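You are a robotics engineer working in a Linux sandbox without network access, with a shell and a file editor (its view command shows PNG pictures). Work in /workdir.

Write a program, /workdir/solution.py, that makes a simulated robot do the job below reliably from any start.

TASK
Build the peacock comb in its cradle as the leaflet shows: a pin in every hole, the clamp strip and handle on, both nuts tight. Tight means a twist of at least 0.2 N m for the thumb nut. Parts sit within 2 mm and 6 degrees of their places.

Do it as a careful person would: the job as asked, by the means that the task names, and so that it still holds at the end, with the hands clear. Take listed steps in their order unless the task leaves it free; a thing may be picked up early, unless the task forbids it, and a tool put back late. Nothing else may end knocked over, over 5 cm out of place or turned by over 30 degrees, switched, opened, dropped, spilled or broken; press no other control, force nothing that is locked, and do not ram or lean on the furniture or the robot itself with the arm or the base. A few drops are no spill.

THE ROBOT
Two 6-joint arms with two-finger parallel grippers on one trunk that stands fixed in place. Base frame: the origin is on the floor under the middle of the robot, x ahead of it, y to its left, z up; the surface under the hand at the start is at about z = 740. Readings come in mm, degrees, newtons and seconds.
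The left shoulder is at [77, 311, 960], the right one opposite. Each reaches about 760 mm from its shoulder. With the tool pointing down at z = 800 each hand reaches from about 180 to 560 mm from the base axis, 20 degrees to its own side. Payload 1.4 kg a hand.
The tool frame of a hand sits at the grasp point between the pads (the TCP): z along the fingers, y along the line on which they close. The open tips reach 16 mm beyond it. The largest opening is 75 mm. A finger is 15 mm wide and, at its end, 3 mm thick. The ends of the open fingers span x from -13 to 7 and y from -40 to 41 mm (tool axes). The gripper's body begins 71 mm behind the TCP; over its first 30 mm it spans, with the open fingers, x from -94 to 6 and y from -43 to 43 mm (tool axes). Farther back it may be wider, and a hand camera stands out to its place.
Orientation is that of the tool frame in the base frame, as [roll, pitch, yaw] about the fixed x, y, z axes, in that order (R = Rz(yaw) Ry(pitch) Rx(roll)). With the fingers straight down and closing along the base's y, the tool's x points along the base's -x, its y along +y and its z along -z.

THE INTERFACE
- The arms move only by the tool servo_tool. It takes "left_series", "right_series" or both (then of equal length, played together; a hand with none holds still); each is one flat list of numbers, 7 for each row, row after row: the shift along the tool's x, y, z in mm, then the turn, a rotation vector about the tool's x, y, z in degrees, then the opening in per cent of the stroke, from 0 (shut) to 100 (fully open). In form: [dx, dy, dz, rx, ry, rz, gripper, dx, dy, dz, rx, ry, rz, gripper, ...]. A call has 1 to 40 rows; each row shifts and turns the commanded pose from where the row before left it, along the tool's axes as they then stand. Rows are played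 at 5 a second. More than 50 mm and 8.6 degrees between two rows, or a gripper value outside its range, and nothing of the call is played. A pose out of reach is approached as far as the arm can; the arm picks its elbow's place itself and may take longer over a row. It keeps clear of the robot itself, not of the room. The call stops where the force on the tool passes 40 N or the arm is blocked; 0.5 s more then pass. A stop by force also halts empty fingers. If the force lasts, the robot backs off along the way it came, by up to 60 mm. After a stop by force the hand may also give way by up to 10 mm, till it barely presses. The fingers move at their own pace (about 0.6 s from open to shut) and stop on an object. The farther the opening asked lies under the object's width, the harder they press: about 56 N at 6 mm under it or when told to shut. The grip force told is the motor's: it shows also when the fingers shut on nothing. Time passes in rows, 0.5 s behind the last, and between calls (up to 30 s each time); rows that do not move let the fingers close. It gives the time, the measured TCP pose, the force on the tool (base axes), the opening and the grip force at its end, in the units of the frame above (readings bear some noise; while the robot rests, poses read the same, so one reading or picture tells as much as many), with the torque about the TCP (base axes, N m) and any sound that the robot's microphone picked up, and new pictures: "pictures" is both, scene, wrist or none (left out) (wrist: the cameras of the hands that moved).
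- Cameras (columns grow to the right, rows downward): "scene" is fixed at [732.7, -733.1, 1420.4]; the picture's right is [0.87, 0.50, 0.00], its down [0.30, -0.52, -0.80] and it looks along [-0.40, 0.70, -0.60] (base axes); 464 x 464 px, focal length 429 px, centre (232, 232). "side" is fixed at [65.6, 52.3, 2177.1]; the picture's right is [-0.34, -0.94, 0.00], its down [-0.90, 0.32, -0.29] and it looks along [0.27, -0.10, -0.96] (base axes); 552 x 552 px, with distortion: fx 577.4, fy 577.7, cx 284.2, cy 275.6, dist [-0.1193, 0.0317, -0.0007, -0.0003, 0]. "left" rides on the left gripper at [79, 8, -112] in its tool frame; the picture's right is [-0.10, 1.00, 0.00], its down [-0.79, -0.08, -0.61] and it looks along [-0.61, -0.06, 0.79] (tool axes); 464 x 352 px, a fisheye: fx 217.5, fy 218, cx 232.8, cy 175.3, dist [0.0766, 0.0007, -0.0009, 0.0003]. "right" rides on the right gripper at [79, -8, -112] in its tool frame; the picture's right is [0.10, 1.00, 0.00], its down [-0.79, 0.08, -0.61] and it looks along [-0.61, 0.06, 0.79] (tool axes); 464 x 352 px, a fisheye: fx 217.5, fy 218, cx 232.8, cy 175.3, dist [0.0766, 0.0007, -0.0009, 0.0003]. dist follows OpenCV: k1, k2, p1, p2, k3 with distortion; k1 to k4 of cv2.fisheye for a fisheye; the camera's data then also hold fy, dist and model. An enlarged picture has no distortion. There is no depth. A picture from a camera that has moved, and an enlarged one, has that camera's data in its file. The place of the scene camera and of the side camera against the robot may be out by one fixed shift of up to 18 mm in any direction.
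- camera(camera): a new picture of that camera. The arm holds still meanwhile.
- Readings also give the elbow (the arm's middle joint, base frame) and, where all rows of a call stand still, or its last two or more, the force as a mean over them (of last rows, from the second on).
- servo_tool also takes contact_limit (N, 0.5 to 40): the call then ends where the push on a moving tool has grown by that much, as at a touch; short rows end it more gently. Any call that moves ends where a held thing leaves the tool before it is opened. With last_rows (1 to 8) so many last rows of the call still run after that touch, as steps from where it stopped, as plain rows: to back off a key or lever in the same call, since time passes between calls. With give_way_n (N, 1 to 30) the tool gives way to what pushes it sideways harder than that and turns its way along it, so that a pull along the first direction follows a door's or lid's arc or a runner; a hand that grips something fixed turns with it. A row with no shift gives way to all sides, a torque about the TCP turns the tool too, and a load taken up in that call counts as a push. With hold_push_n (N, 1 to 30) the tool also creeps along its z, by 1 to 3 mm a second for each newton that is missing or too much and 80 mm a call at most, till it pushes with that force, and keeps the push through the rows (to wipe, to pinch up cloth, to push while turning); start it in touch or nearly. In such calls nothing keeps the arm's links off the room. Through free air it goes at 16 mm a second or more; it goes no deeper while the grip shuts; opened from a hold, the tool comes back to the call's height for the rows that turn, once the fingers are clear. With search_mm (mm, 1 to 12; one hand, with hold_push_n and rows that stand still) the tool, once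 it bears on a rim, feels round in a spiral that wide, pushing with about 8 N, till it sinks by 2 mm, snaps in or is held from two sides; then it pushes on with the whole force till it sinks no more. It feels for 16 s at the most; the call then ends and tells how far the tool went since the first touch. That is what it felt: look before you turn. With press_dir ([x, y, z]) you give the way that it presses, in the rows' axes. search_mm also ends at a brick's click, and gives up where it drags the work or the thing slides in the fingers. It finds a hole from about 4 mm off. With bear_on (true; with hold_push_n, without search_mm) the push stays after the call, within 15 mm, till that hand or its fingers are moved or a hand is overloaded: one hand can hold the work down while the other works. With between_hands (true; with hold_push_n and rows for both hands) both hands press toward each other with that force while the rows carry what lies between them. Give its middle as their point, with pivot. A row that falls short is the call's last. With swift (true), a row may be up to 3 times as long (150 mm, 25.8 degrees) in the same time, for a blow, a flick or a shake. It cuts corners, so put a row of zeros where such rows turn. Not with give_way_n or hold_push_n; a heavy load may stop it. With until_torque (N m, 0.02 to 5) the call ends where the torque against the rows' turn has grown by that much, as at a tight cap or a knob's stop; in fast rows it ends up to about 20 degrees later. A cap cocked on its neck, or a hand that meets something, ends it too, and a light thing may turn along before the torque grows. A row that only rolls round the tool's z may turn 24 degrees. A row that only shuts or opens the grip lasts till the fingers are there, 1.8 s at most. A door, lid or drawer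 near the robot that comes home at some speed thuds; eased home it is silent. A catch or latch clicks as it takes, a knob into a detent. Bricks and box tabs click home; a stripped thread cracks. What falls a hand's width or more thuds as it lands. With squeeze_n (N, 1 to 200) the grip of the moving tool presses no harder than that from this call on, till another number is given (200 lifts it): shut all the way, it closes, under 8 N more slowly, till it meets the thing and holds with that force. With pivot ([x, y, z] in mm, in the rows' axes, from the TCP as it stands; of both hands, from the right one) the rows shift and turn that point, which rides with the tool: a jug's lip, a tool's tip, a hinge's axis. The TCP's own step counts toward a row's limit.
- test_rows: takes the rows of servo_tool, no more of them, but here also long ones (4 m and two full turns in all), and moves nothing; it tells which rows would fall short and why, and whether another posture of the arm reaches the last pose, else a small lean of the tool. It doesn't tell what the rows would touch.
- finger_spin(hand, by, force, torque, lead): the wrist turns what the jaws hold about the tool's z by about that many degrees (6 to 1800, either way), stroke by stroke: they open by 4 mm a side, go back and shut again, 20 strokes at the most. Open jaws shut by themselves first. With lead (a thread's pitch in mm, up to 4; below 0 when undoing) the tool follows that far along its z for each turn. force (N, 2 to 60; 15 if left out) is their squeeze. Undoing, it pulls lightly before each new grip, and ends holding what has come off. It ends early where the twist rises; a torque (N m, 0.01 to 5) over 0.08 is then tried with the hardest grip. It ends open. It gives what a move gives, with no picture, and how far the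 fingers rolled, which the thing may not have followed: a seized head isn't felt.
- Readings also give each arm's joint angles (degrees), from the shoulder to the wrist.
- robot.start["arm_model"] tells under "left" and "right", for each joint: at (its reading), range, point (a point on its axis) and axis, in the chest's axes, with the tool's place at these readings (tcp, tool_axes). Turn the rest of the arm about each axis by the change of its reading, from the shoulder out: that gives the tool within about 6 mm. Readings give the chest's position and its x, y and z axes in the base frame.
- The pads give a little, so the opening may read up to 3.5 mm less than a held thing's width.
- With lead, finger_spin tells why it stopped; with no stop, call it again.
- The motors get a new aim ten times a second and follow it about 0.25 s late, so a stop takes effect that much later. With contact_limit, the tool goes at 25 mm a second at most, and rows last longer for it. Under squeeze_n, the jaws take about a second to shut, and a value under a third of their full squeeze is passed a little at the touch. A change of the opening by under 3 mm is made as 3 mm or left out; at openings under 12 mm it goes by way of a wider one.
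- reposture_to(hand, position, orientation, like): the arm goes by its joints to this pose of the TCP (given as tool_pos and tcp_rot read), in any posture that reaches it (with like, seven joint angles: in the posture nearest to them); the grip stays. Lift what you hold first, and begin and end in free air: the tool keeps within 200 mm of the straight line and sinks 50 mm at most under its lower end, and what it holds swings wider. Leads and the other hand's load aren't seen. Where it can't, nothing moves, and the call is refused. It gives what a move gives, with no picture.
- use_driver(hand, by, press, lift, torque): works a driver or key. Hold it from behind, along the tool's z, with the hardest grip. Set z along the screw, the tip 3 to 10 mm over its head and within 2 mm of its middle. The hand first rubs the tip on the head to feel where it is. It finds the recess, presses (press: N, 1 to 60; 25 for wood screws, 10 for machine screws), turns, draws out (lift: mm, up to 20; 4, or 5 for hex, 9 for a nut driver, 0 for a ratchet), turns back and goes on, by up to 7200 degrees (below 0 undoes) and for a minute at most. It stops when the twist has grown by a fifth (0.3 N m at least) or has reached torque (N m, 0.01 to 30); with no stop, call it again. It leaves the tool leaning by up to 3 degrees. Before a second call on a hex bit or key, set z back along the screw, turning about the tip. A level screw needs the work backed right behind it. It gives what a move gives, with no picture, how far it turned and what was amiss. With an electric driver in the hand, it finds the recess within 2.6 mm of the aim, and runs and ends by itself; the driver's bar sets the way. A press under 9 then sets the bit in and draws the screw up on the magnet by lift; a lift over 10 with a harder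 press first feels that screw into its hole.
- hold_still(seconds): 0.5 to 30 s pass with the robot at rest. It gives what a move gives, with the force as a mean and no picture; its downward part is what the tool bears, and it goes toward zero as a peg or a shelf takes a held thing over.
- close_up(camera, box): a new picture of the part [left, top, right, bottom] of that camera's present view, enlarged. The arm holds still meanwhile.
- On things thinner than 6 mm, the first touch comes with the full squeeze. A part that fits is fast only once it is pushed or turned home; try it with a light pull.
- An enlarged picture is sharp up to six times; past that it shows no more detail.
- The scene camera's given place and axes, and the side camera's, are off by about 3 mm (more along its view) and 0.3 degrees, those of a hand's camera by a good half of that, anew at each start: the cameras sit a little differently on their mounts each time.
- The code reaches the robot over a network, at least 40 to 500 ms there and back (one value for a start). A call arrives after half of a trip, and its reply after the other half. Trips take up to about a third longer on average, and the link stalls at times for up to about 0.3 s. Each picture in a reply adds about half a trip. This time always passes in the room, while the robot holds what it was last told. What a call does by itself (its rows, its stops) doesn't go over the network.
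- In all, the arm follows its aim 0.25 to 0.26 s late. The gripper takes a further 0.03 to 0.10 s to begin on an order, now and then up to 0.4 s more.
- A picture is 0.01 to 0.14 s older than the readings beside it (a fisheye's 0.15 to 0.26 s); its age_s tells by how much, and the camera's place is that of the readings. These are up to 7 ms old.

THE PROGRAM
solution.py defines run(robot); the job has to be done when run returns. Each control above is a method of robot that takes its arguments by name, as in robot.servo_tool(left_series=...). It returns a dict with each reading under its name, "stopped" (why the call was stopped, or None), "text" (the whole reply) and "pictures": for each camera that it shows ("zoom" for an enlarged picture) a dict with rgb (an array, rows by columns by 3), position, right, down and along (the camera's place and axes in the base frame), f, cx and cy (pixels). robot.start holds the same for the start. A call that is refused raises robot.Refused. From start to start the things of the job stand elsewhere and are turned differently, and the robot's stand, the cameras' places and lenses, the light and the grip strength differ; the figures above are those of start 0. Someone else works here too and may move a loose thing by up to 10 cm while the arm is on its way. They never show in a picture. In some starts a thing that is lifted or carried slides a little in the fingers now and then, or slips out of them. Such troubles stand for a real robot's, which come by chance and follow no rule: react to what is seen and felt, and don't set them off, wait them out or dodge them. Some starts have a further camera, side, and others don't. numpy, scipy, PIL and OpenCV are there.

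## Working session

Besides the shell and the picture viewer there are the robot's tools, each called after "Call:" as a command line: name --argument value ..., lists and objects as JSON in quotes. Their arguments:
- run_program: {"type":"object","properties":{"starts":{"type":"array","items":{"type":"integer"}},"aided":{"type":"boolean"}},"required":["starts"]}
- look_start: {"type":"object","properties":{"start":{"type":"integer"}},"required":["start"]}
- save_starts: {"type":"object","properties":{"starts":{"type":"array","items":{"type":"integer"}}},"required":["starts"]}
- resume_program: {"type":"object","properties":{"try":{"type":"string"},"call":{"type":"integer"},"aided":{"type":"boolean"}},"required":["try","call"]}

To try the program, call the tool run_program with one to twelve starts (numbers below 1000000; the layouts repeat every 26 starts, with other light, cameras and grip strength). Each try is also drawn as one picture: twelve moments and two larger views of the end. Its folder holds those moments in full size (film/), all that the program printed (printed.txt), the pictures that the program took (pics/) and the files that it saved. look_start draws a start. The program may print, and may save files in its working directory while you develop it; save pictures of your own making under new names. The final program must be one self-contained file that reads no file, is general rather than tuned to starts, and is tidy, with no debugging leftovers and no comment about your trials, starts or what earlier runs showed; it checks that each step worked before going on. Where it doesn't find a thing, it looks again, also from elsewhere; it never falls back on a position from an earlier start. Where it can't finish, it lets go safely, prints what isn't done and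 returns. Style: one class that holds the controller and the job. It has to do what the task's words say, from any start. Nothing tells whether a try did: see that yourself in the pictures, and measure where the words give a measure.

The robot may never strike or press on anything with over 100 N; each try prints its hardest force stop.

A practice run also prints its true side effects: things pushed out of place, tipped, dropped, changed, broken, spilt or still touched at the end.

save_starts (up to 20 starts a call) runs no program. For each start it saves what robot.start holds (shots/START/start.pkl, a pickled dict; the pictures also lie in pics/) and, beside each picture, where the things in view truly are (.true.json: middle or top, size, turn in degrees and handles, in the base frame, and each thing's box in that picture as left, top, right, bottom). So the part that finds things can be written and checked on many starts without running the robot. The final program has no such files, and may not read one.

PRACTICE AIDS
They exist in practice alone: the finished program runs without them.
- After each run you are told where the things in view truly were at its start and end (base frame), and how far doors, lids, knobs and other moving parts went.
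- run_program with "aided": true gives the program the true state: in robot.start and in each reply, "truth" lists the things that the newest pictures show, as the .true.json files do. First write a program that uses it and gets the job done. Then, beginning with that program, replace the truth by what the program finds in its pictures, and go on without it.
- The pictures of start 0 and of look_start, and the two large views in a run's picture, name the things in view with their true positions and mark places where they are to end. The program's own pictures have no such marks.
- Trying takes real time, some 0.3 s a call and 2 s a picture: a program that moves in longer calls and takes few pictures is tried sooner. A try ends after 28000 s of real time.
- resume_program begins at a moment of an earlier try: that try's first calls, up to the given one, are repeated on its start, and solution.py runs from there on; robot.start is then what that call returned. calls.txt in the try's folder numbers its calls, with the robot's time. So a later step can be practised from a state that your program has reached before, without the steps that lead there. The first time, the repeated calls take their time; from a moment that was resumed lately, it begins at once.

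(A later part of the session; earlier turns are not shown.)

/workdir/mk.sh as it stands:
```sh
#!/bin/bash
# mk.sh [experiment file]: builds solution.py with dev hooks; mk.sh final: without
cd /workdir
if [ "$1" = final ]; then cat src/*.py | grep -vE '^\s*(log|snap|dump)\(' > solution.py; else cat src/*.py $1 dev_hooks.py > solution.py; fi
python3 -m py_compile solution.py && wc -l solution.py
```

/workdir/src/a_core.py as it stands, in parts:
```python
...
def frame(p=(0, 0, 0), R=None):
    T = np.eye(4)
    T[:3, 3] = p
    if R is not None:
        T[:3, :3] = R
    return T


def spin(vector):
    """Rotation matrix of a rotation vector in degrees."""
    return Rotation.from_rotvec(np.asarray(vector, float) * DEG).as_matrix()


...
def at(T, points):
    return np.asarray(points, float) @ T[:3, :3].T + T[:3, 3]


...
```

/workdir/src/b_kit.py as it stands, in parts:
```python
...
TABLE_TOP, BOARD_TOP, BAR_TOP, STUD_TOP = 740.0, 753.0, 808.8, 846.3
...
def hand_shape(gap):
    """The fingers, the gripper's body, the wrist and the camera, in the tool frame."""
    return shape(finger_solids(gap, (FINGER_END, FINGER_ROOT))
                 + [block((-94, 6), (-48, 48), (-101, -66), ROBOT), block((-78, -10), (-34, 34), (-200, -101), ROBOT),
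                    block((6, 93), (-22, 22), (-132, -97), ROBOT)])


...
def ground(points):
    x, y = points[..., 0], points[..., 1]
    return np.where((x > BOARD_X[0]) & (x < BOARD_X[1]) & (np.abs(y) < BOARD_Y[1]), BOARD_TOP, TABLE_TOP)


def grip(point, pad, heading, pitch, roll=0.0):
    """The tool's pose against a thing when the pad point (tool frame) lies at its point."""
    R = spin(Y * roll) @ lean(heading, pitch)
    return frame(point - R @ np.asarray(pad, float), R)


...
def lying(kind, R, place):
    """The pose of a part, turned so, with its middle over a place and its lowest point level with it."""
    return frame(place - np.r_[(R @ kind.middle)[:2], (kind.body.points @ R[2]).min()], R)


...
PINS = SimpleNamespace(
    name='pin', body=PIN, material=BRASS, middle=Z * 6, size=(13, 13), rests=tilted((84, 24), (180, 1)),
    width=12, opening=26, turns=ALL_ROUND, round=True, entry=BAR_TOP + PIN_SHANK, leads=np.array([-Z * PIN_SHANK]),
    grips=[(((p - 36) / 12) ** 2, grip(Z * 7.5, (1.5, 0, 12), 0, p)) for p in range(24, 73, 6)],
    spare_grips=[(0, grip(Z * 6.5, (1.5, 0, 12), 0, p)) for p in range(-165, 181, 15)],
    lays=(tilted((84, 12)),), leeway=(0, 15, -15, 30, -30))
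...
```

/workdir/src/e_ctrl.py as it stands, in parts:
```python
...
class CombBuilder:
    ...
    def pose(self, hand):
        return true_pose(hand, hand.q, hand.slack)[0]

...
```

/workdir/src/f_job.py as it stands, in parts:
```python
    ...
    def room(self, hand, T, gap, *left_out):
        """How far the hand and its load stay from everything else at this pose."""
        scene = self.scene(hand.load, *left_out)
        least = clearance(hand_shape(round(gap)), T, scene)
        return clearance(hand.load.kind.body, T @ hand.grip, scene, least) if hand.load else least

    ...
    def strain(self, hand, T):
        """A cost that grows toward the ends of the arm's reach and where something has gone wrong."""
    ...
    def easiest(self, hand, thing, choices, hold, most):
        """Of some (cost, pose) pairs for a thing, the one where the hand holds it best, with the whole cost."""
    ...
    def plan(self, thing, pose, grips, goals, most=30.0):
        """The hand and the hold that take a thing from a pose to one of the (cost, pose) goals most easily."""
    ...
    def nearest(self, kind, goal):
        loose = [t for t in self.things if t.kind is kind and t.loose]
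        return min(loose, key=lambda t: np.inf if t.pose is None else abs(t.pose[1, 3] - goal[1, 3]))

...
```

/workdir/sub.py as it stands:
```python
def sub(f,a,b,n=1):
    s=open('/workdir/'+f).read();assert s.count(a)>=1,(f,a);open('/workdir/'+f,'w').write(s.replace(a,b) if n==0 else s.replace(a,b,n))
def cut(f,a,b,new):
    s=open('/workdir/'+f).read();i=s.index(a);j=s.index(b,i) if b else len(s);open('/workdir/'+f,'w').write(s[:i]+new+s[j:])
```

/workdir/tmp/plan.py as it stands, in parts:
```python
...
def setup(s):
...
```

```bash
cd /workdir; (timeout 500 python3 tmp/rnd.py p 0 24 > tmp/p1.txt 2>&1 &  timeout 500 python3 tmp/rnd.py c 0 12 > tmp/p2.txt 2>&1; wait); cat tmp/p1.txt tmp/p2.txt | cut -c1-190
```

```text
y0 -20.0 xy [-195.  238.] tilt 84 yaw 15 goal [11. 11.] ['FAIL']
y0 -70.0 xy [-37. 331.] tilt 84 yaw 263 goal [ 11. -33.] ['FAIL']
y0 80.0 xy [-190.  175.] tilt 84 yaw 309 goal [-11. -11.] ['FAIL']
y0 30.0 xy [-110.  -59.] tilt 84 yaw 195 goal [11. 11.] ['FAIL']
y0 -20.0 xy [ 94. 141.] tilt 84 yaw 359 goal [-11. -55.] ['FAIL']
y0 -70.0 xy [-54. 296.] tilt 84 yaw 112 goal [11. 55.] ['FAIL']
y0 80.0 xy [  67. -207.] tilt 84 yaw 141 goal [-11.  77.] ['FAIL']
y0 30.0 xy [ -99. -266.] tilt 84 yaw 21 goal [ 11. -33.] ['FAIL']
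y0 -20.0 xy [  83. -103.] tilt 84 yaw 72 goal [11. 11.] ['FAIL']
y0 -70.0 xy [-68. 345.] tilt 84 yaw 334 goal [ 11. -33.] ['FAIL']
y0 80.0 xy [ 99. 341.] tilt 84 yaw 223 goal [-11.  33.] ['FAIL']
y0 30.0 xy [-41. 217.] tilt 84 yaw 179 goal [-11.  77.] ['FAIL']
y0 -20.0 xy [  80. -293.] tilt 84 yaw 256 goal [-11.  77.] ['FAIL']
y0 -70.0 xy [-196.  276.] tilt 84 yaw 348 goal [-11.  33.] ['FAIL']
y0 80.0 xy [ 92. 296.] tilt 84 yaw 54 goal [-11.  77.] ['FAIL']
y0 30.0 xy [ 41. 322.] tilt 84 yaw 84 goal [-11. -55.] ['FAIL']
y0 -20.0 xy [  79. -349.] tilt 84 yaw 159 goal [11. 55.] ['FAIL']
y0 -70.0 xy [  16. -368.] tilt 84 yaw 10 goal [11. 11.] ['FAIL']
y0 80.0 xy [-71. 354.] tilt 84 yaw 124 goal [-11.  77.] ['FAIL']
y0 30.0 xy [  66. -208.] tilt 84 yaw 87 goal [-11.  33.] ['FAIL']
y0 -20.0 xy [-34. 235.] tilt 84 yaw 211 goal [-11.  33.] ['FAIL']
y0 -70.0 xy [45. 96.] tilt 84 yaw 149 goal [-11.  77.] ['FAIL']
y0 80.0 xy [-22. 265.] tilt 84 yaw 199 goal [ 11. -33.] ['FAIL']
y0 30.0 xy [-197. -103.] tilt 84 yaw 299 goal [11. 55.] ['FAIL']
y0 -20.0 xy [-175.  250.] tilt 0 yaw 38 goal [0. 0.] ['direct l 14.5']
y0 -70.0 xy [-159.  232.] tilt 0 yaw 52 goal [0. 0.] ['FAIL']
y0 80.0 xy [-73. 216.] tilt 0 yaw -55 goal [0. 0.] ['direct l 6.7']
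y0 30.0 xy [-69. 202.] tilt 0 yaw -58 goal [0. 0.] ['direct l 8.9']
y0 -20.0 xy [-81. 230.] tilt 0 yaw -43 goal [0. 0.] ['direct l 14.9']
y0 -70.0 xy [-174.  238.] tilt 0 yaw 9 goal [0. 0.] ['direct r 8.0']
y0 80.0 xy [-64. 143.] tilt 0 yaw 1 goal [0. 0.] ['direct l 7.5']
y0 30.0 xy [-76. 240.] tilt 0 yaw -50 goal [0. 0.] ['direct l 9.0']
y0 -20.0 xy [-159.  187.] tilt 0 yaw 5 goal [0. 0.] ['direct r 10.7']
y0 -70.0 xy [-158.  261.] tilt 0 yaw 10 goal [0. 0.] ['direct r 11.4']
y0 80.0 xy [-75. 230.] tilt 0 yaw -59 goal [0. 0.] ['direct l 6.6']
y0 30.0 xy [-112.  185.] tilt 0 yaw -47 goal [0. 0.] ['direct l 9.2']
```

```bash
cd /workdir; python3 - <<'E'
exec(open('tmp/plan.py').read().split("if __name__")[0])
b,y0=setup(0);goal=frame((11,11,BAR_TOP));t=b.nearest(PINS,goal);h=b.hands[0]
t.pose=lying(PINS,spin(Z*180)@spin(Y*84),np.array([-100,0,753.]));print(t.pose)
for c,hold in PINS.grips[-2:]+PINS.spare_grips[16:18]:
    for R in PINS.turns:
        G=t.pose@frame(R=R)@hold
        if G[2,2]<-0.95:
            co=hand_shape(26).points;pt=at(G,co)
            print(G[:3,2],(pt[:,2]-ground(pt)-0.15*(14-co[:,2])).min(),b.room(h,G,26,t),b.strain(h,G))
    print('goal',b.easiest(h,t,[(0,goal@frame(R=R)) for R in PINS.turns],hold,30)[0])
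E
```

```text
[[ -0.1   -0.    -0.99 -94.03]
 [  0.    -1.     0.    -0.  ]
 [ -0.99   0.     0.1  758.99]
 [  0.     0.     0.     1.  ]]
[ 0.31 -0.   -0.95] 0.7301501899999632 0.415150189999963 inf
goal 0.3685859422333495
[ 0.21 -0.   -0.98] 1.4246838025451918 1.1096838025451916 inf
goal 30
[ 0.16 -0.   -0.99] 1.6912088408414003 1.3762088408414002 inf
[ 0.16 -0.25 -0.95] -1.7340584041350529 -2.049058404135053 inf
[ 0.16  0.25 -0.95] -1.7340584041350529 -2.049058404135053 inf
goal 30
[-0.1   0.   -0.99] 2.522905769621789 2.2079057696217887 inf
[-0.1  -0.26 -0.96] -0.967512454735638 -1.2825124547356381 inf
[-0.1   0.26 -0.96] -0.967512454735638 -1.2825124547356381 inf
goal 30
```

```bash
cd /workdir; python3 - <<'E'
exec(open('sub.py').read())
K='src/b_kit.py'
sub(K,"""(1.5, 0, 12), 0, p)) for p in range(24, 73, 6)],
""","""(1.5, 0, 12), 0, p)) for p in range(24, 61, 6)]
    + [(1 + (p - 48) / 12, grip(Z * 6.5, (-2, 0, 12.8), 0, p)) for p in range(48, 67, 6)],
""")
sub(K,"grip(Z * 6.5, (1.5, 0, 12), 0, p)) for p in range(-165, 181, 15)]","grip(Z * 6.5, (-1, 0, 12.5), 0, p)) for p in range(-165, 181, 15)]")
E
(timeout 560 python3 tmp/rnd.py p 0 14 > tmp/p1.txt 2>&1 &  timeout 560 python3 tmp/rnd.py p 1 14 > tmp/p2.txt 2>&1; wait); cat tmp/p1.txt tmp/p2.txt | cut -c1-190
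```

```text
y0 -20.0 xy [-195.  238.] tilt 84 yaw 15 goal [11. 11.] ['FAIL']
y0 -70.0 xy [-37. 331.] tilt 84 yaw 263 goal [ 11. -33.] ['FAIL']
y0 80.0 xy [-190.  175.] tilt 84 yaw 309 goal [-11. -11.] ['FAIL']
y0 30.0 xy [-110.  -59.] tilt 84 yaw 195 goal [11. 11.] ['FAIL']
y0 -20.0 xy [ 94. 141.] tilt 84 yaw 359 goal [-11. -55.] ['FAIL']
y0 -70.0 xy [-54. 296.] tilt 84 yaw 112 goal [11. 55.] ['FAIL']
y0 80.0 xy [  67. -207.] tilt 84 yaw 141 goal [-11.  77.] ['FAIL']
y0 30.0 xy [ -99. -266.] tilt 84 yaw 21 goal [ 11. -33.] ['FAIL']
y0 -20.0 xy [  83. -103.] tilt 84 yaw 72 goal [11. 11.] ['FAIL']
y0 -70.0 xy [-68. 345.] tilt 84 yaw 334 goal [ 11. -33.] ['FAIL']
y0 80.0 xy [ 99. 341.] tilt 84 yaw 223 goal [-11.  33.] ['FAIL']
y0 30.0 xy [-41. 217.] tilt 84 yaw 179 goal [-11.  77.] ['FAIL']
y0 -20.0 xy [  80. -293.] tilt 84 yaw 256 goal [-11.  77.] ['FAIL']
y0 -70.0 xy [-196.  276.] tilt 84 yaw 348 goal [-11.  33.] ['FAIL']
y0 -20.0 xy [  85. -143.] tilt 84 yaw 52 goal [-11. -55.] ['FAIL']
y0 -70.0 xy [ -35. -359.] tilt 84 yaw 147 goal [11. 11.] ['FAIL']
y0 80.0 xy [  37. -150.] tilt 84 yaw 119 goal [11. 11.] ['FAIL']
y0 30.0 xy [-139. -181.] tilt 84 yaw 145 goal [-11.  77.] ['FAIL']
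y0 -20.0 xy [ 94. 351.] tilt 84 yaw 175 goal [-11.  77.] ['FAIL']
y0 -70.0 xy [-152.  357.] tilt 84 yaw 100 goal [-11.  77.] ['FAIL']
y0 80.0 xy [33. 86.] tilt 84 yaw 224 goal [-11. -55.] ['FAIL']
y0 30.0 xy [ -62. -333.] tilt 84 yaw 190 goal [11. 11.] ['FAIL']
y0 -20.0 xy [  26. -268.] tilt 84 yaw 184 goal [-11. -55.] ['FAIL']
y0 -70.0 xy [-143.  230.] tilt 84 yaw 283 goal [ 11. -77.] ['FAIL']
y0 80.0 xy [ 58. 286.] tilt 84 yaw 308 goal [-11. -11.] ['FAIL']
y0 30.0 xy [ -6. 167.] tilt 84 yaw 3 goal [-11. -11.] ['FAIL']
y0 -20.0 xy [ -8. 232.] tilt 84 yaw 77 goal [-11. -55.] ['FAIL']
y0 -70.0 xy [ 68. -59.] tilt 84 yaw 174 goal [11. 55.] ['FAIL']
```

```bash
cd /workdir; python3 - <<'E'
exec(open('tmp/plan.py').read().split("if __name__")[0])
b,y0=setup(0);goal=frame((11,11,BAR_TOP));t=b.nearest(PINS,goal);h=b.hands[0]
for yaw in (0,60,90,-90,120,-120):
  t.pose=lying(PINS,spin(Z*yaw)@spin(Y*84),np.array([-100,0,753.]));print('yaw',yaw)
  for c,hold in PINS.grips[-4:]:
    for R in PINS.turns:
        G=t.pose@frame(R=R)@hold
        if G[2,2]<-0.7 and abs(G[2,1])<0.1:
            co=hand_shape(26).points;pt=at(G,co)
            print(G[:3,2],G[:3,0],'%.1f %.1f'%((pt[:,2]-ground(pt)-0.15*(14-co[:,2])).min(),b.room(h,G,26,t)),[round(b.strain(h,G),1) for h in b.hands],'goal',[round(b.easiest(h,t,[(0,goal@frame(R=R)) for R in PINS.turns],hold,30)[0],1) for h in b.hands])
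E
```

```text
yaw 0
[-0.59  0.   -0.81] [-0.81  0.    0.59] 1.7 -14.4 [inf, inf] goal [30, 30]
[-0.5   0.   -0.87] [-0.87  0.    0.5 ] 1.9 -11.0 [inf, inf] goal [30, 30]
[-0.41  0.   -0.91] [-0.91  0.    0.41] 2.2 -6.4 [inf, inf] goal [30, 30]
[-0.31  0.   -0.95] [-0.95  0.    0.31] 2.5 -2.6 [inf, inf] goal [30, 30]
yaw 60
[-0.29 -0.51 -0.81] [-0.4  -0.7   0.59] 1.7 -17.1 [np.float64(1.4), inf] goal [30, 30]
[-0.25 -0.43 -0.87] [-0.43 -0.75  0.5 ] 1.9 -16.8 [np.float64(1.3), inf] goal [30, 30]
[-0.2  -0.35 -0.91] [-0.46 -0.79  0.41] 2.2 -10.4 [np.float64(1.2), inf] goal [30, 30]
[-0.15 -0.27 -0.95] [-0.48 -0.82  0.31] 2.5 -2.6 [np.float64(1.1), inf] goal [30, 30]
yaw 90
[-0.   -0.59 -0.81] [-0.   -0.81  0.59] 1.7 0.3 [inf, inf] goal [30, 30]
[-0.   -0.5  -0.87] [-0.   -0.87  0.5 ] 1.9 1.6 [inf, inf] goal [30, 30]
[-0.   -0.41 -0.91] [-0.   -0.91  0.41] 2.2 1.8 [inf, inf] goal [30, 30]
[-0.   -0.31 -0.95] [-0.   -0.95  0.31] 2.5 2.2 [inf, inf] goal [30, 30]
yaw -90
[-0.    0.59 -0.81] [-0.    0.81  0.59] 1.7 -5.1 [inf, inf] goal [30, 30]
[-0.    0.5  -0.87] [-0.    0.87  0.5 ] 1.9 -0.4 [inf, inf] goal [30, 30]
[-0.    0.41 -0.91] [-0.    0.91  0.41] 2.2 1.8 [inf, inf] goal [30, 30]
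[-0.    0.31 -0.95] [-0.    0.95  0.31] 2.5 2.2 [inf, inf] goal [30, 30]
yaw 120
[ 0.29 -0.51 -0.81] [ 0.4  -0.7   0.59] 1.7 0.3 [inf, np.float64(4.1)] goal [30, 30]
[ 0.25 -0.43 -0.87] [ 0.43 -0.75  0.5 ] 1.9 1.6 [inf, np.float64(2.3)] goal [30, 30]
[ 0.2  -0.35 -0.91] [ 0.46 -0.79  0.41] 2.2 1.8 [inf, np.float64(1.5)] goal [30, 30]
[ 0.15 -0.27 -0.95] [ 0.48 -0.82  0.31] 2.5 2.2 [inf, np.float64(1.0)] goal [30, 30]
yaw -120
[ 0.29  0.51 -0.81] [0.4  0.7  0.59] 1.7 1.4 [inf, inf] goal [30, 30]
[ 0.25  0.43 -0.87] [0.43 0.75 0.5 ] 1.9 1.6 [inf, inf] goal [30, 30]
[ 0.2   0.35 -0.91] [0.46 0.79 0.41] 2.2 1.8 [np.float64(7.4), inf] goal [30, 30]
[ 0.15  0.27 -0.95] [0.48 0.82 0.31] 2.5 2.2 [np.float64(4.1), inf] goal [30, 30]
```

```bash
cd /workdir; python3 - <<'E'
exec(open('sub.py').read())
K='src/b_kit.py'
sub(K,"grip(Z * 6.5, (-2, 0, 12.8), 0, p)) for p in range(48, 67, 6)]","grip(Z * 8.8, (-1.2, 0, 13), 0, p)) for p in range(48, 67, 6)]")
E
(timeout 560 python3 tmp/rnd.py p 0 14 > tmp/p1.txt 2>&1 &  timeout 560 python3 tmp/rnd.py p 1 14 > tmp/p2.txt 2>&1; wait); cat tmp/p1.txt tmp/p2.txt | cut -c1-190
```

```text
y0 -20.0 xy [-195.  238.] tilt 84 yaw 15 goal [11. 11.] ['FAIL']
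y0 -70.0 xy [-37. 331.] tilt 84 yaw 263 goal [ 11. -33.] ['direct l 3.7']
y0 80.0 xy [-190.  175.] tilt 84 yaw 309 goal [-11. -11.] ['FAIL']
y0 30.0 xy [-110.  -59.] tilt 84 yaw 195 goal [11. 11.] ['direct l 5.0']
y0 -20.0 xy [ 94. 141.] tilt 84 yaw 359 goal [-11. -55.] ['lay84 l 16.9', 'direct l 3.5']
y0 -70.0 xy [-54. 296.] tilt 84 yaw 112 goal [11. 55.] ['direct l 4.6']
y0 80.0 xy [  67. -207.] tilt 84 yaw 141 goal [-11.  77.] ['FAIL']
y0 30.0 xy [ -99. -266.] tilt 84 yaw 21 goal [ 11. -33.] ['lay84 r 4.5', 'direct r 3.3']
y0 -20.0 xy [  83. -103.] tilt 84 yaw 72 goal [11. 11.] ['FAIL']
y0 -70.0 xy [-68. 345.] tilt 84 yaw 334 goal [ 11. -33.] ['lay84 l 4.5', 'direct l 3.5']
y0 80.0 xy [ 99. 341.] tilt 84 yaw 223 goal [-11.  33.] ['lay84 l 10.0', 'direct l 3.2']
y0 30.0 xy [-41. 217.] tilt 84 yaw 179 goal [-11.  77.] ['lay84 l 4.7', 'direct l 3.2']
y0 -20.0 xy [  80. -293.] tilt 84 yaw 256 goal [-11.  77.] ['direct r 9.0']
y0 -70.0 xy [-196.  276.] tilt 84 yaw 348 goal [-11.  33.] ['lay84 l 5.3', 'direct l 3.5']
y0 -20.0 xy [  85. -143.] tilt 84 yaw 52 goal [-11. -55.] ['lay84 r 11.1', 'direct r 3.3']
y0 -70.0 xy [ -35. -359.] tilt 84 yaw 147 goal [11. 11.] ['lay84 r 4.7', 'direct r 3.4']
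y0 80.0 xy [  37. -150.] tilt 84 yaw 119 goal [11. 11.] ['FAIL']
y0 30.0 xy [-139. -181.] tilt 84 yaw 145 goal [-11.  77.] ['direct r 4.7']
y0 -20.0 xy [ 94. 351.] tilt 84 yaw 175 goal [-11.  77.] ['lay84 l 6.9', 'direct l 3.4']
y0 -70.0 xy [-152.  357.] tilt 84 yaw 100 goal [-11.  77.] ['direct l 3.4']
y0 80.0 xy [33. 86.] tilt 84 yaw 224 goal [-11. -55.] ['FAIL']
y0 30.0 xy [ -62. -333.] tilt 84 yaw 190 goal [11. 11.] ['FAIL']
y0 -20.0 xy [  26. -268.] tilt 84 yaw 184 goal [-11. -55.] ['FAIL']
y0 -70.0 xy [-143.  230.] tilt 84 yaw 283 goal [ 11. -77.] ['lay84 l 5.4', 'direct l 3.5']
y0 80.0 xy [ 58. 286.] tilt 84 yaw 308 goal [-11. -11.] ['FAIL']
y0 30.0 xy [ -6. 167.] tilt 84 yaw 3 goal [-11. -11.] ['FAIL']
y0 -20.0 xy [ -8. 232.] tilt 84 yaw 77 goal [-11. -55.] ['FAIL']
y0 -70.0 xy [ 68. -59.] tilt 84 yaw 174 goal [11. 55.] ['lay84 r 7.4', 'direct r 3.4']
```

```bash
cd /workdir; ./mk.sh; cat > sum.sh <<'E'
#!/bin/bash
for d in /workdir/runs/$1_*; do echo "== $(basename $d) $(tail -1 $d/printed.txt | cut -c1-150) | $(grep STATE $d/dev.txt | tail -1)"; grep -E "MISHAP|DETOUR|!!|Traceback|Error" $d/dev.txt | sed 's/  */ /g' | cut -c1-150 | head -${2:-8}; done
E
chmod +x sum.sh
```

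```text
1561 solution.py
```

Call:
run_program --starts '[30,1,2,3,6,7,10,11,13,14,15,26]' --aided true

```text
start 30: the program ran to its end; ended at 1722 s after 858 calls; force stops 0; side effects: none; picture: runs/028_start30/film.png
truly, at the start (base frame, mm): comb pin middle [531.0, 180.0, 788.0], turned -90.0 degrees; comb pin middle [531.0, 222.0, 788.0], turned -90.0 degrees; comb pin middle [531.0, 264.0, 788.0], turned -90.0 degrees; comb pin middle [531.0, 306.0, 788.0], turned -90.0 degrees; comb pin middle [531.0, -220.0, 788.0], turned -90.0 degrees; comb pin middle [531.0, -262.0, 788.0], turned -90.0 degrees; comb pin middle [531.0, -304.0, 788.0], turned -90.0 degrees; comb pin middle [531.0, -346.0, 788.0], turned -90.0 degrees; clamp strip middle [406.0, 180.0, 765.0], turned -90.0 degrees; comb handle middle [406.0, -220.0, 775.0], turned -90.0 degrees; thumb nut middle [466.0, -125.0, 760.0], turned 28.0 degrees; thumb nut middle [321.0, -119.0, 752.0], turned 163.0 degrees
truly, at the end (base frame, mm): comb pin middle [500.0, 56.0, 790.0], turned -105.0 degrees; comb pin middle [500.0, 12.0, 790.0], turned -106.0 degrees; comb pin middle [522.0, -10.0, 790.0], turned -121.0 degrees; comb pin middle [522.0, 34.0, 790.0], turned -121.0 degrees; comb pin middle [500.0, -32.0, 790.0], turned -75.0 degrees; comb pin middle [500.0, -76.0, 790.0], turned -61.0 degrees; comb pin middle [521.0, -98.0, 790.0], turned -76.0 degrees; comb pin middle [522.0, -54.0, 790.0], turned -62.0 degrees; clamp strip middle [511.0, -20.0, 825.0], turned -91.0 degrees; comb handle middle [511.0, -20.0, 851.0], turned -90.0 degrees; thumb nut middle [510.0, -128.0, 839.0], turned 19.0 degrees; thumb nut middle [512.0, 88.0, 839.0], turned -25.0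 degrees
The comb is built and both nuts are tight.

start 1: the program ran to its end; ended at 1585 s after 805 calls; force stops 0; side effects: none; picture: runs/028_start1/film.png
truly, at the start (base frame, mm): comb pin middle [531.0, 180.0, 788.0], turned -90.0 degrees; comb pin middle [531.0, 222.0, 788.0], turned -90.0 degrees; comb pin middle [531.0, 264.0, 788.0], turned -90.0 degrees; comb pin middle [531.0, 306.0, 788.0], turned -90.0 degrees; comb pin middle [531.0, -220.0, 788.0], turned -90.0 degrees; comb pin middle [531.0, -262.0, 788.0], turned -90.0 degrees; comb pin middle [531.0, -304.0, 788.0], turned -90.0 degrees; comb pin middle [531.0, -346.0, 788.0], turned -90.0 degrees; clamp strip middle [406.0, 180.0, 765.0], turned -90.0 degrees; comb handle middle [450.0, -450.0, 760.0], turned -8.0 degrees; thumb nut middle [336.0, 202.0, 760.0], turned 86.0 degrees; thumb nut middle [495.0, -203.0, 760.0], turned -40.0 degrees
truly, at the end (base frame, mm): comb pin middle [500.0, 57.0, 790.0], turned -102.0 degrees; comb pin middle [501.0, 13.0, 790.0], turned -106.0 degrees; comb pin middle [522.0, -9.0, 790.0], turned -120.0 degrees; comb pin middle [523.0, 35.0, 790.0], turned -120.0 degrees; comb pin middle [500.0, -31.0, 790.0], turned -76.0 degrees; comb pin middle [500.0, -75.0, 790.0], turned -61.0 degrees; comb pin middle [522.0, -97.0, 790.0], turned -76.0 degrees; comb pin middle [522.0, -53.0, 790.0], turned -61.0 degrees; clamp strip middle [511.0, -20.0, 825.0], turned -90.0 degrees; comb handle middle [511.0, -19.0, 851.0], turned 89.0 degrees; thumb nut middle [512.0, 88.0, 839.0], turned 15.0 degrees; thumb nut middle [510.0, -128.0, 839.0], turned -75.0 degrees
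The comb is built and both nuts are tight.

start 2: the program ran to its end; ended at 1525 s after 733 calls; force stops 0; side effects: none; picture: runs/028_start2/film.png
truly, at the start (base frame, mm): comb pin middle [531.0, 230.0, 788.0], turned -90.0 degrees; comb pin middle [531.0, 272.0, 788.0], turned -90.0 degrees; comb pin middle [531.0, 314.0, 788.0], turned -90.0 degrees; comb pin middle [531.0, 356.0, 788.0], turned -90.0 degrees; comb pin middle [531.0, -170.0, 788.0], turned -90.0 degrees; comb pin middle [531.0, -212.0, 788.0], turned -90.0 degrees; comb pin middle [531.0, -254.0, 788.0], turned -90.0 degrees; comb pin middle [531.0, -296.0, 788.0], turned -90.0 degrees; clamp strip middle [406.0, 230.0, 765.0], turned -90.0 degrees; comb handle middle [436.0, -205.0, 775.0], turned 78.0 degrees; thumb nut middle [462.0, -25.0, 760.0], turned 166.0 degrees; thumb nut middle [360.0, -117.0, 760.0], turned -99.0 degrees; comb bar middle [511.0, 30.0, 821.0], turned -90.0 degrees; kit board middle [481.0, 30.0, 773.0], turned -90.0 degrees
truly, at the end (base frame, mm): comb pin middle [501.0, 107.0, 790.0], turned -105.0 degrees; comb pin middle [500.0, 63.0, 790.0], turned -120.0 degrees; comb pin middle [522.0, 41.0, 790.0], turned -120.0 degrees; comb pin middle [522.0, 85.0, 790.0], turned -135.0 degrees; comb pin middle [500.0, 19.0, 790.0], turned -75.0 degrees; comb pin middle [500.0, -25.0, 790.0], turned -75.0 degrees; comb pin middle [521.0, -46.0, 790.0], turned -76.0 degrees; comb pin middle [522.0, -3.0, 790.0], turned -61.0 degrees; clamp strip middle [511.0, 30.0, 825.0], turned -91.0 degrees; comb handle middle [512.0, 29.0, 851.0], turned 90.0 degrees; thumb nut middle [512.0, 138.0, 840.0], turned -154.0 degrees; thumb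 nut middle [510.0, -78.0, 839.0], turned 175.0 degrees
The comb is built and both nuts are tight.

start 3: the program ran to its end; ended at 1015 s after 798 calls; force stops 0; side effects: none; picture: runs/028_start3/film.png
truly, at the start (base frame, mm): comb pin middle [531.0, 230.0, 788.0], turned -90.0 degrees; comb pin middle [531.0, 272.0, 788.0], turned -90.0 degrees; comb pin middle [531.0, 314.0, 788.0], turned -90.0 degrees; comb pin middle [531.0, 356.0, 788.0], turned -90.0 degrees; comb pin middle [531.0, -170.0, 788.0], turned -90.0 degrees; comb pin middle [531.0, -212.0, 788.0], turned -90.0 degrees; comb pin middle [531.0, -254.0, 788.0], turned -90.0 degrees; comb pin middle [531.0, -296.0, 788.0], turned -90.0 degrees; clamp strip middle [406.0, 230.0, 765.0], turned -90.0 degrees; comb handle middle [436.0, -325.0, 770.0], turned -90.0 degrees; thumb nut middle [337.0, -124.0, 760.0], turned -175.0 degrees; thumb nut middle [348.0, 260.0, 760.0], turned -52.0 degrees; comb bar middle [511.0, 30.0, 821.0], turned -90.0 degrees; kit board middle [481.0, 30.0, 773.0], turned -90.0 degrees
truly, at the end (base frame, mm): comb pin middle [495.0, 108.0, 797.0], turned -110.0 degrees; comb pin middle [495.0, 63.0, 797.0], turned -118.0 degrees; comb pin middle [517.0, 42.0, 792.0], turned -116.0 degrees; comb pin middle [517.0, 85.0, 792.0], turned -114.0 degrees; comb pin middle [495.0, 20.0, 797.0], turned -75.0 degrees; comb pin middle [495.0, -24.0, 797.0], turned -75.0 degrees; comb pin middle [517.0, -46.0, 792.0], turned -74.0 degrees; comb pin middle [517.0, -2.0, 792.0], turned -61.0 degrees; clamp strip middle [428.0, 27.0, 757.0], turned -89.0 degrees; comb handle middle [436.0, -326.0, 770.0], turned -90.0 degrees; thumb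 nut middle [337.0, -124.0, 760.0], turned -175.0 degrees; thumb nut middle [348.0, 260.0, 760.0], turned -52.0 degrees
Not done: the clamp strip, the handle, the thumb nuts, tightening the nuts (the clamp strip lies where no hand can take it).

start 6: the program ran to its end; ended at 1437 s after 705 calls; force stops 0; side effects: none; picture: runs/028_start6/film.png
truly, at the start (base frame, mm): comb pin middle [531.0, 230.0, 788.0], turned -90.0 degrees; comb pin middle [531.0, 272.0, 788.0], turned -90.0 degrees; comb pin middle [531.0, 314.0, 788.0], turned -90.0 degrees; comb pin middle [531.0, 356.0, 788.0], turned -90.0 degrees; comb pin middle [531.0, -170.0, 788.0], turned -90.0 degrees; comb pin middle [531.0, -212.0, 788.0], turned -90.0 degrees; comb pin middle [531.0, -254.0, 788.0], turned -90.0 degrees; comb pin middle [531.0, -296.0, 788.0], turned -90.0 degrees; clamp strip middle [406.0, 230.0, 765.0], turned -90.0 degrees; comb handle middle [353.0, -162.0, 775.0], turned 70.0 degrees; thumb nut middle [487.0, 231.0, 760.0], turned 30.0 degrees; thumb nut middle [336.0, 57.0, 760.0], turned 5.0 degrees
truly, at the end (base frame, mm): comb pin middle [500.0, 107.0, 790.0], turned -104.0 degrees; comb pin middle [500.0, 63.0, 790.0], turned -120.0 degrees; comb pin middle [522.0, 41.0, 790.0], turned -120.0 degrees; comb pin middle [522.0, 85.0, 790.0], turned -120.0 degrees; comb pin middle [500.0, 19.0, 790.0], turned -75.0 degrees; comb pin middle [500.0, -25.0, 790.0], turned -75.0 degrees; comb pin middle [521.0, -47.0, 790.0], turned -76.0 degrees; comb pin middle [522.0, -3.0, 790.0], turned -61.0 degrees; clamp strip middle [512.0, 30.0, 825.0], turned -90.0 degrees; comb handle middle [511.0, 31.0, 851.0], turned 90.0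 degrees; thumb nut middle [510.0, -78.0, 839.0], turned -62.0 degrees; thumb nut middle [512.0, 138.0, 839.0], turned -29.0 degrees
The comb is built and both nuts are tight.

start 7: the program ran to its end; ended at 1674 s after 707 calls; force stops 0; side effects: none; picture: runs/028_start7/film.png
truly, at the start (base frame, mm): comb pin middle [531.0, 230.0, 788.0], turned -90.0 degrees; comb pin middle [531.0, 272.0, 788.0], turned -90.0 degrees; comb pin middle [531.0, 314.0, 788.0], turned -90.0 degrees; comb pin middle [531.0, 356.0, 788.0], turned -90.0 degrees; comb pin middle [531.0, -170.0, 788.0], turned -90.0 degrees; comb pin middle [531.0, -212.0, 788.0], turned -90.0 degrees; comb pin middle [531.0, -254.0, 788.0], turned -90.0 degrees; comb pin middle [531.0, -296.0, 788.0], turned -90.0 degrees; clamp strip middle [406.0, 230.0, 765.0], turned -90.0 degrees; comb handle middle [457.0, -199.0, 775.0], turned -88.0 degrees; thumb nut middle [361.0, -206.0, 760.0], turned 55.0 degrees; thumb nut middle [406.0, 42.0, 760.0], turned -56.0 degrees
truly, at the end (base frame, mm): comb pin middle [501.0, 106.0, 790.0], turned -106.0 degrees; comb pin middle [500.0, 63.0, 790.0], turned -120.0 degrees; comb pin middle [522.0, 41.0, 790.0], turned -120.0 degrees; comb pin middle [522.0, 84.0, 790.0], turned -135.0 degrees; comb pin middle [500.0, 19.0, 790.0], turned -61.0 degrees; comb pin middle [500.0, -25.0, 790.0], turned -75.0 degrees; comb pin middle [521.0, -47.0, 790.0], turned -91.0 degrees; comb pin middle [522.0, -3.0, 790.0], turned -61.0 degrees; clamp strip middle [511.0, 30.0, 825.0], turned -90.0 degrees; comb handle middle [511.0, 30.0, 851.0], turned -90.0 degrees; thumb nut middle [510.0, -78.0, 839.0], turned -16.0 degrees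; thumb nut middle [512.0, 138.0, 839.0], turned -99.0 degrees
The comb is built and both nuts are tight.

start 10: the program ran to its end; ended at 1713 s after 768 calls; force stops 0; side effects: none; picture: runs/028_start10/film.png
truly, at the start (base frame, mm): comb pin middle [531.0, 280.0, 788.0], turned -90.0 degrees; comb pin middle [531.0, 322.0, 788.0], turned -90.0 degrees; comb pin middle [531.0, 364.0, 788.0], turned -90.0 degrees; comb pin middle [531.0, 406.0, 788.0], turned -90.0 degrees; comb pin middle [531.0, -120.0, 788.0], turned -90.0 degrees; comb pin middle [531.0, -162.0, 788.0], turned -90.0 degrees; comb pin middle [531.0, -204.0, 788.0], turned -90.0 degrees; comb pin middle [531.0, -246.0, 788.0], turned -90.0 degrees; clamp strip middle [406.0, 280.0, 765.0], turned -90.0 degrees; comb handle middle [375.0, -164.0, 775.0], turned 115.0 degrees; thumb nut middle [347.0, 178.0, 760.0], turned 144.0 degrees; thumb nut middle [493.0, -215.0, 760.0], turned -157.0 degrees; comb bar middle [511.0, 80.0, 821.0], turned -90.0 degrees; kit board middle [481.0, 80.0, 773.0], turned -90.0 degrees
truly, at the end (base frame, mm): comb pin middle [501.0, 157.0, 790.0], turned -104.0 degrees; comb pin middle [501.0, 113.0, 790.0], turned -119.0 degrees; comb pin middle [522.0, 91.0, 790.0], turned -120.0 degrees; comb pin middle [523.0, 134.0, 790.0], turned -135.0 degrees; comb pin middle [500.0, 68.0, 790.0], turned -60.0 degrees; comb pin middle [500.0, 24.0, 790.0], turned -75.0 degrees; comb pin middle [522.0, 2.0, 790.0], turned -89.0 degrees; comb pin middle [522.0, 47.0, 790.0], turned -44.0 degrees; clamp strip middle [511.0, 79.0, 825.0], turned -90.0 degrees; comb handle middle [511.0, 80.0, 851.0], turned 90.0 degrees; thumb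 nut middle [512.0, 188.0, 840.0], turned -173.0 degrees; thumb nut middle [510.0, -28.0, 839.0], turned 146.0 degrees
The comb is built and both nuts are tight.

start 11: the program ran to its end; ended at 1644 s after 761 calls; force stops 0; side effects: none; picture: runs/028_start11/film.png
truly, at the start (base frame, mm): comb pin middle [531.0, 230.0, 788.0], turned -90.0 degrees; comb pin middle [531.0, 272.0, 788.0], turned -90.0 degrees; comb pin middle [531.0, 314.0, 788.0], turned -90.0 degrees; comb pin middle [531.0, 356.0, 788.0], turned -90.0 degrees; comb pin middle [531.0, -170.0, 788.0], turned -90.0 degrees; comb pin middle [531.0, -212.0, 788.0], turned -90.0 degrees; comb pin middle [531.0, -254.0, 788.0], turned -90.0 degrees; comb pin middle [531.0, -296.0, 788.0], turned -90.0 degrees; clamp strip middle [406.0, 230.0, 765.0], turned -90.0 degrees; comb handle middle [348.0, -253.0, 775.0], turned -74.0 degrees; thumb nut middle [455.0, -208.0, 760.0], turned -143.0 degrees; thumb nut middle [468.0, 231.0, 760.0], turned -166.0 degrees
truly, at the end (base frame, mm): comb pin middle [500.0, 107.0, 790.0], turned -105.0 degrees; comb pin middle [500.0, 62.0, 790.0], turned -120.0 degrees; comb pin middle [522.0, 40.0, 790.0], turned -121.0 degrees; comb pin middle [522.0, 84.0, 790.0], turned -121.0 degrees; comb pin middle [500.0, 18.0, 790.0], turned -76.0 degrees; comb pin middle [500.0, -26.0, 790.0], turned -75.0 degrees; comb pin middle [522.0, -48.0, 790.0], turned -75.0 degrees; comb pin middle [522.0, -4.0, 790.0], turned -61.0 degrees; clamp strip middle [511.0, 30.0, 825.0], turned -90.0 degrees; comb handle middle [511.0, 30.0, 851.0], turned 90.0 degrees; thumb nut middle [510.0, -78.0, 839.0], turned 150.0 degrees; thumb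 nut middle [512.0, 138.0, 839.0], turned 152.0 degrees
The comb is built and both nuts are tight.

start 13: the program ran to its end; ended at 1835 s after 886 calls; force stops 0; side effects: none; picture: runs/028_start13/film.png
truly, at the start (base frame, mm): comb pin middle [531.0, 230.0, 788.0], turned -90.0 degrees; comb pin middle [531.0, 272.0, 788.0], turned -90.0 degrees; comb pin middle [531.0, 314.0, 788.0], turned -90.0 degrees; comb pin middle [531.0, 356.0, 788.0], turned -90.0 degrees; comb pin middle [531.0, -170.0, 788.0], turned -90.0 degrees; comb pin middle [531.0, -212.0, 788.0], turned -90.0 degrees; comb pin middle [531.0, -254.0, 788.0], turned -90.0 degrees; comb pin middle [531.0, -296.0, 788.0], turned -90.0 degrees; clamp strip middle [406.0, 230.0, 765.0], turned -90.0 degrees; comb handle middle [381.0, -220.0, 775.0], turned -88.0 degrees; thumb nut middle [317.0, 29.0, 747.0], turned -23.0 degrees; thumb nut middle [464.0, -139.0, 760.0], turned -64.0 degrees
truly, at the end (base frame, mm): comb pin middle [501.0, 106.0, 790.0], turned -105.0 degrees; comb pin middle [500.0, 62.0, 790.0], turned -120.0 degrees; comb pin middle [522.0, 41.0, 790.0], turned -120.0 degrees; comb pin middle [523.0, 85.0, 790.0], turned -120.0 degrees; comb pin middle [500.0, 19.0, 790.0], turned -75.0 degrees; comb pin middle [500.0, -25.0, 790.0], turned -75.0 degrees; comb pin middle [521.0, -47.0, 790.0], turned -76.0 degrees; comb pin middle [521.0, -3.0, 790.0], turned -61.0 degrees; clamp strip middle [512.0, 30.0, 825.0], turned -90.0 degrees; comb handle middle [512.0, 30.0, 851.0], turned -90.0 degrees; thumb nut middle [512.0, 137.0, 839.0], turned -10.0 degrees; thumb nut middle [510.0, -79.0, 839.0], turned -136.0 degrees
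The comb is built and both nuts are tight.

start 14: the program ran to its end; ended at 1594 s after 715 calls; force stops 0; side effects: none; picture: runs/028_start14/film.png
truly, at the start (base frame, mm): comb pin middle [531.0, 130.0, 788.0], turned -90.0 degrees; comb pin middle [531.0, 172.0, 788.0], turned -90.0 degrees; comb pin middle [531.0, 214.0, 788.0], turned -90.0 degrees; comb pin middle [531.0, 256.0, 788.0], turned -90.0 degrees; comb pin middle [531.0, -270.0, 788.0], turned -90.0 degrees; comb pin middle [531.0, -312.0, 788.0], turned -90.0 degrees; comb pin middle [531.0, -354.0, 788.0], turned -90.0 degrees; comb pin middle [531.0, -396.0, 788.0], turned -90.0 degrees; clamp strip middle [406.0, 130.0, 765.0], turned -90.0 degrees; comb handle middle [359.0, -327.0, 775.0], turned -90.0 degrees; thumb nut middle [352.0, 25.0, 760.0], turned -148.0 degrees; thumb nut middle [407.0, -238.0, 760.0], turned -42.0 degrees
truly, at the end (base frame, mm): comb pin middle [500.0, 7.0, 790.0], turned -90.0 degrees; comb pin middle [500.0, -37.0, 790.0], turned -105.0 degrees; comb pin middle [522.0, -59.0, 790.0], turned -120.0 degrees; comb pin middle [523.0, -15.0, 790.0], turned -105.0 degrees; comb pin middle [500.0, -81.0, 790.0], turned -61.0 degrees; comb pin middle [500.0, -125.0, 790.0], turned -61.0 degrees; comb pin middle [522.0, -147.0, 790.0], turned -76.0 degrees; comb pin middle [522.0, -103.0, 790.0], turned -46.0 degrees; clamp strip middle [511.0, -69.0, 825.0], turned -90.0 degrees; comb handle middle [511.0, -69.0, 851.0], turned 90.0 degrees; thumb nut middle [512.0, 38.0, 839.0], turned 165.0 degrees; thumb nut middle [510.0, -178.0, 839.0], turned -108.0 degrees
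The comb is built and both nuts are tight.

start 15: the program ran to its end; ended at 1685 s after 805 calls; force stops 0; side effects: none; picture: runs/028_start15/film.png
truly, at the start (base frame, mm): comb pin middle [531.0, 230.0, 788.0], turned -90.0 degrees; comb pin middle [531.0, 272.0, 788.0], turned -90.0 degrees; comb pin middle [531.0, 314.0, 788.0], turned -90.0 degrees; comb pin middle [531.0, 356.0, 788.0], turned -90.0 degrees; comb pin middle [531.0, -170.0, 788.0], turned -90.0 degrees; comb pin middle [531.0, -212.0, 788.0], turned -90.0 degrees; comb pin middle [531.0, -254.0, 788.0], turned -90.0 degrees; comb pin middle [531.0, -296.0, 788.0], turned -90.0 degrees; clamp strip middle [406.0, 230.0, 765.0], turned -90.0 degrees; comb handle middle [371.0, -270.0, 775.0], turned -106.0 degrees; thumb nut middle [316.0, -53.0, 753.0], turned 90.0 degrees; thumb nut middle [456.0, -112.0, 760.0], turned -127.0 degrees; comb bar middle [511.0, 30.0, 821.0], turned -90.0 degrees; kit board middle [481.0, 30.0, 773.0], turned -90.0 degrees
truly, at the end (base frame, mm): comb pin middle [500.0, 107.0, 790.0], turned -106.0 degrees; comb pin middle [500.0, 63.0, 790.0], turned -120.0 degrees; comb pin middle [522.0, 41.0, 790.0], turned -120.0 degrees; comb pin middle [522.0, 85.0, 790.0], turned -120.0 degrees; comb pin middle [500.0, 19.0, 790.0], turned -75.0 degrees; comb pin middle [500.0, -25.0, 790.0], turned -61.0 degrees; comb pin middle [521.0, -47.0, 790.0], turned -75.0 degrees; comb pin middle [522.0, -3.0, 790.0], turned -61.0 degrees; clamp strip middle [511.0, 30.0, 825.0], turned -90.0 degrees; comb handle middle [511.0, 30.0, 851.0], turned -90.0 degrees; thumb nut middle [512.0, 138.0, 839.0], turned -146.0 degrees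; thumb nut middle [510.0, -78.0, 839.0], turned 142.0 degrees
The comb is built and both nuts are tight.

start 26: the program ran to its end; ended at 401 s after 243 calls; force stops 0; side effects: none; picture: runs/028_start26/film.png
truly, at the start (base frame, mm): comb pin middle [531.0, 180.0, 788.0], turned -90.0 degrees; comb pin middle [531.0, 222.0, 788.0], turned -90.0 degrees; comb pin middle [531.0, 264.0, 788.0], turned -90.0 degrees; comb pin middle [531.0, 306.0, 788.0], turned -90.0 degrees; comb pin middle [531.0, -220.0, 788.0], turned -90.0 degrees; comb pin middle [531.0, -262.0, 788.0], turned -90.0 degrees; comb pin middle [531.0, -304.0, 788.0], turned -90.0 degrees; comb pin middle [531.0, -346.0, 788.0], turned -90.0 degrees; clamp strip middle [406.0, 180.0, 765.0], turned -90.0 degrees; comb handle middle [406.0, -220.0, 775.0], turned -90.0 degrees; thumb nut middle [428.0, -66.0, 760.0], turned 125.0 degrees; thumb nut middle [456.0, -192.0, 760.0], turned -65.0 degrees
truly, at the end (base frame, mm): comb pin middle [499.0, 57.0, 790.0], turned -105.0 degrees; comb pin middle [499.0, 12.0, 790.0], turned -105.0 degrees; comb pin middle [521.0, -9.0, 790.0], turned -120.0 degrees; comb pin middle [521.0, 35.0, 790.0], turned -120.0 degrees; comb pin middle [499.0, -31.0, 790.0], turned -75.0 degrees; comb pin middle [499.0, -75.0, 790.0], turned -60.0 degrees; comb pin middle [521.0, -97.0, 790.0], turned -75.0 degrees; comb pin middle [522.0, -53.0, 790.0], turned -60.0 degrees; clamp strip middle [406.0, 180.0, 765.0], turned -90.0 degrees; comb handle middle [406.0, -220.0, 775.0], turned -90.0 degrees; thumb nut middle [428.0, -66.0, 760.0], turned 124.0 degrees; thumb nut middle [456.0, -192.0, 760.0], turned -65.0 degrees
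Not done: the clamp strip, the handle, the thumb nuts, tightening the nuts (the clamp strip lies where no hand can take it).
```

```bash
cd /workdir; ./sum.sh 028
```

```text
== 028_start1 The comb is built and both nuts are tight. | STATE 803 cpu 140 real 1748
PLAN handle DETOUR right 2.7733212872944266 [ 0.3 0.25 -0.92] [ 0.27 0.26 -0.93] [-138.81 -90. 764.94]
== 028_start10 The comb is built and both nuts are tight. | STATE 766 cpu 108 real 2001
== 028_start11 The comb is built and both nuts are tight. | STATE 759 cpu 107 real 1703
== 028_start13 The comb is built and both nuts are tight. | STATE 884 cpu 146 real 1810
 !! call 295 servo_tool stopped in row 6 (right hand): the held thing left the tool; the commanded pose is now the measured one ['stopped in row 6 (ri
MISHAP the handle slipped out of the fingers
PLAN thumb nut DETOUR right 0.41756289404730934 [ 0.27 -0. -0.96] [ 0.24 0.14 -0.96] [-105. -90. 754.]
== 028_start14 The comb is built and both nuts are tight. | STATE 713 cpu 102 real 1600
== 028_start15 The comb is built and both nuts are tight. | STATE 803 cpu 129 real 1649
PLAN thumb nut DETOUR right 1.9772939147452406 [ 0.19 -0. -0.98] [-0. -0.45 -0.89] [-105. -172.81 761.24]
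== 028_start2 The comb is built and both nuts are tight. | STATE 731 cpu 100 real 1733
== 028_start26 Not done: the clamp strip, the handle, the thumb nuts, tightening the nuts (the clamp strip lies where no hand can take it). | STATE 227 cpu 36 real 359
== 028_start3 Not done: the clamp strip, the handle, the thumb nuts, tightening the nuts (the clamp strip lies where no hand can take it). | STATE 234 cpu 35 real 343
MISHAP the clamp strip does not go in
MISHAP the clamp strip does not go in
MISHAP the clamp strip does not go in
MISHAP the clamp strip does not go in
== 028_start30 The comb is built and both nuts are tight. | STATE 856 cpu 163 real 1876
PLAN thumb nut DETOUR right 2.469942449944911 [ 0.23 -0.21 -0.95] [ 0.26 -0.46 -0.85] [-105.63 -88.92 755.05]
MISHAP the fingers missed the thumb nut
PLAN thumb nut DETOUR left 2.3002612037459613 [ 0.1 -0.18 -0.98] [ 0. 0.53 -0.85] [-105. 178.75 755.05]
MISHAP the fingers missed the thumb nut
== 028_start6 The comb is built and both nuts are tight. | STATE 703 cpu 103 real 1519
== 028_start7 The comb is built and both nuts are tight. | STATE 705 cpu 100 real 1712
```

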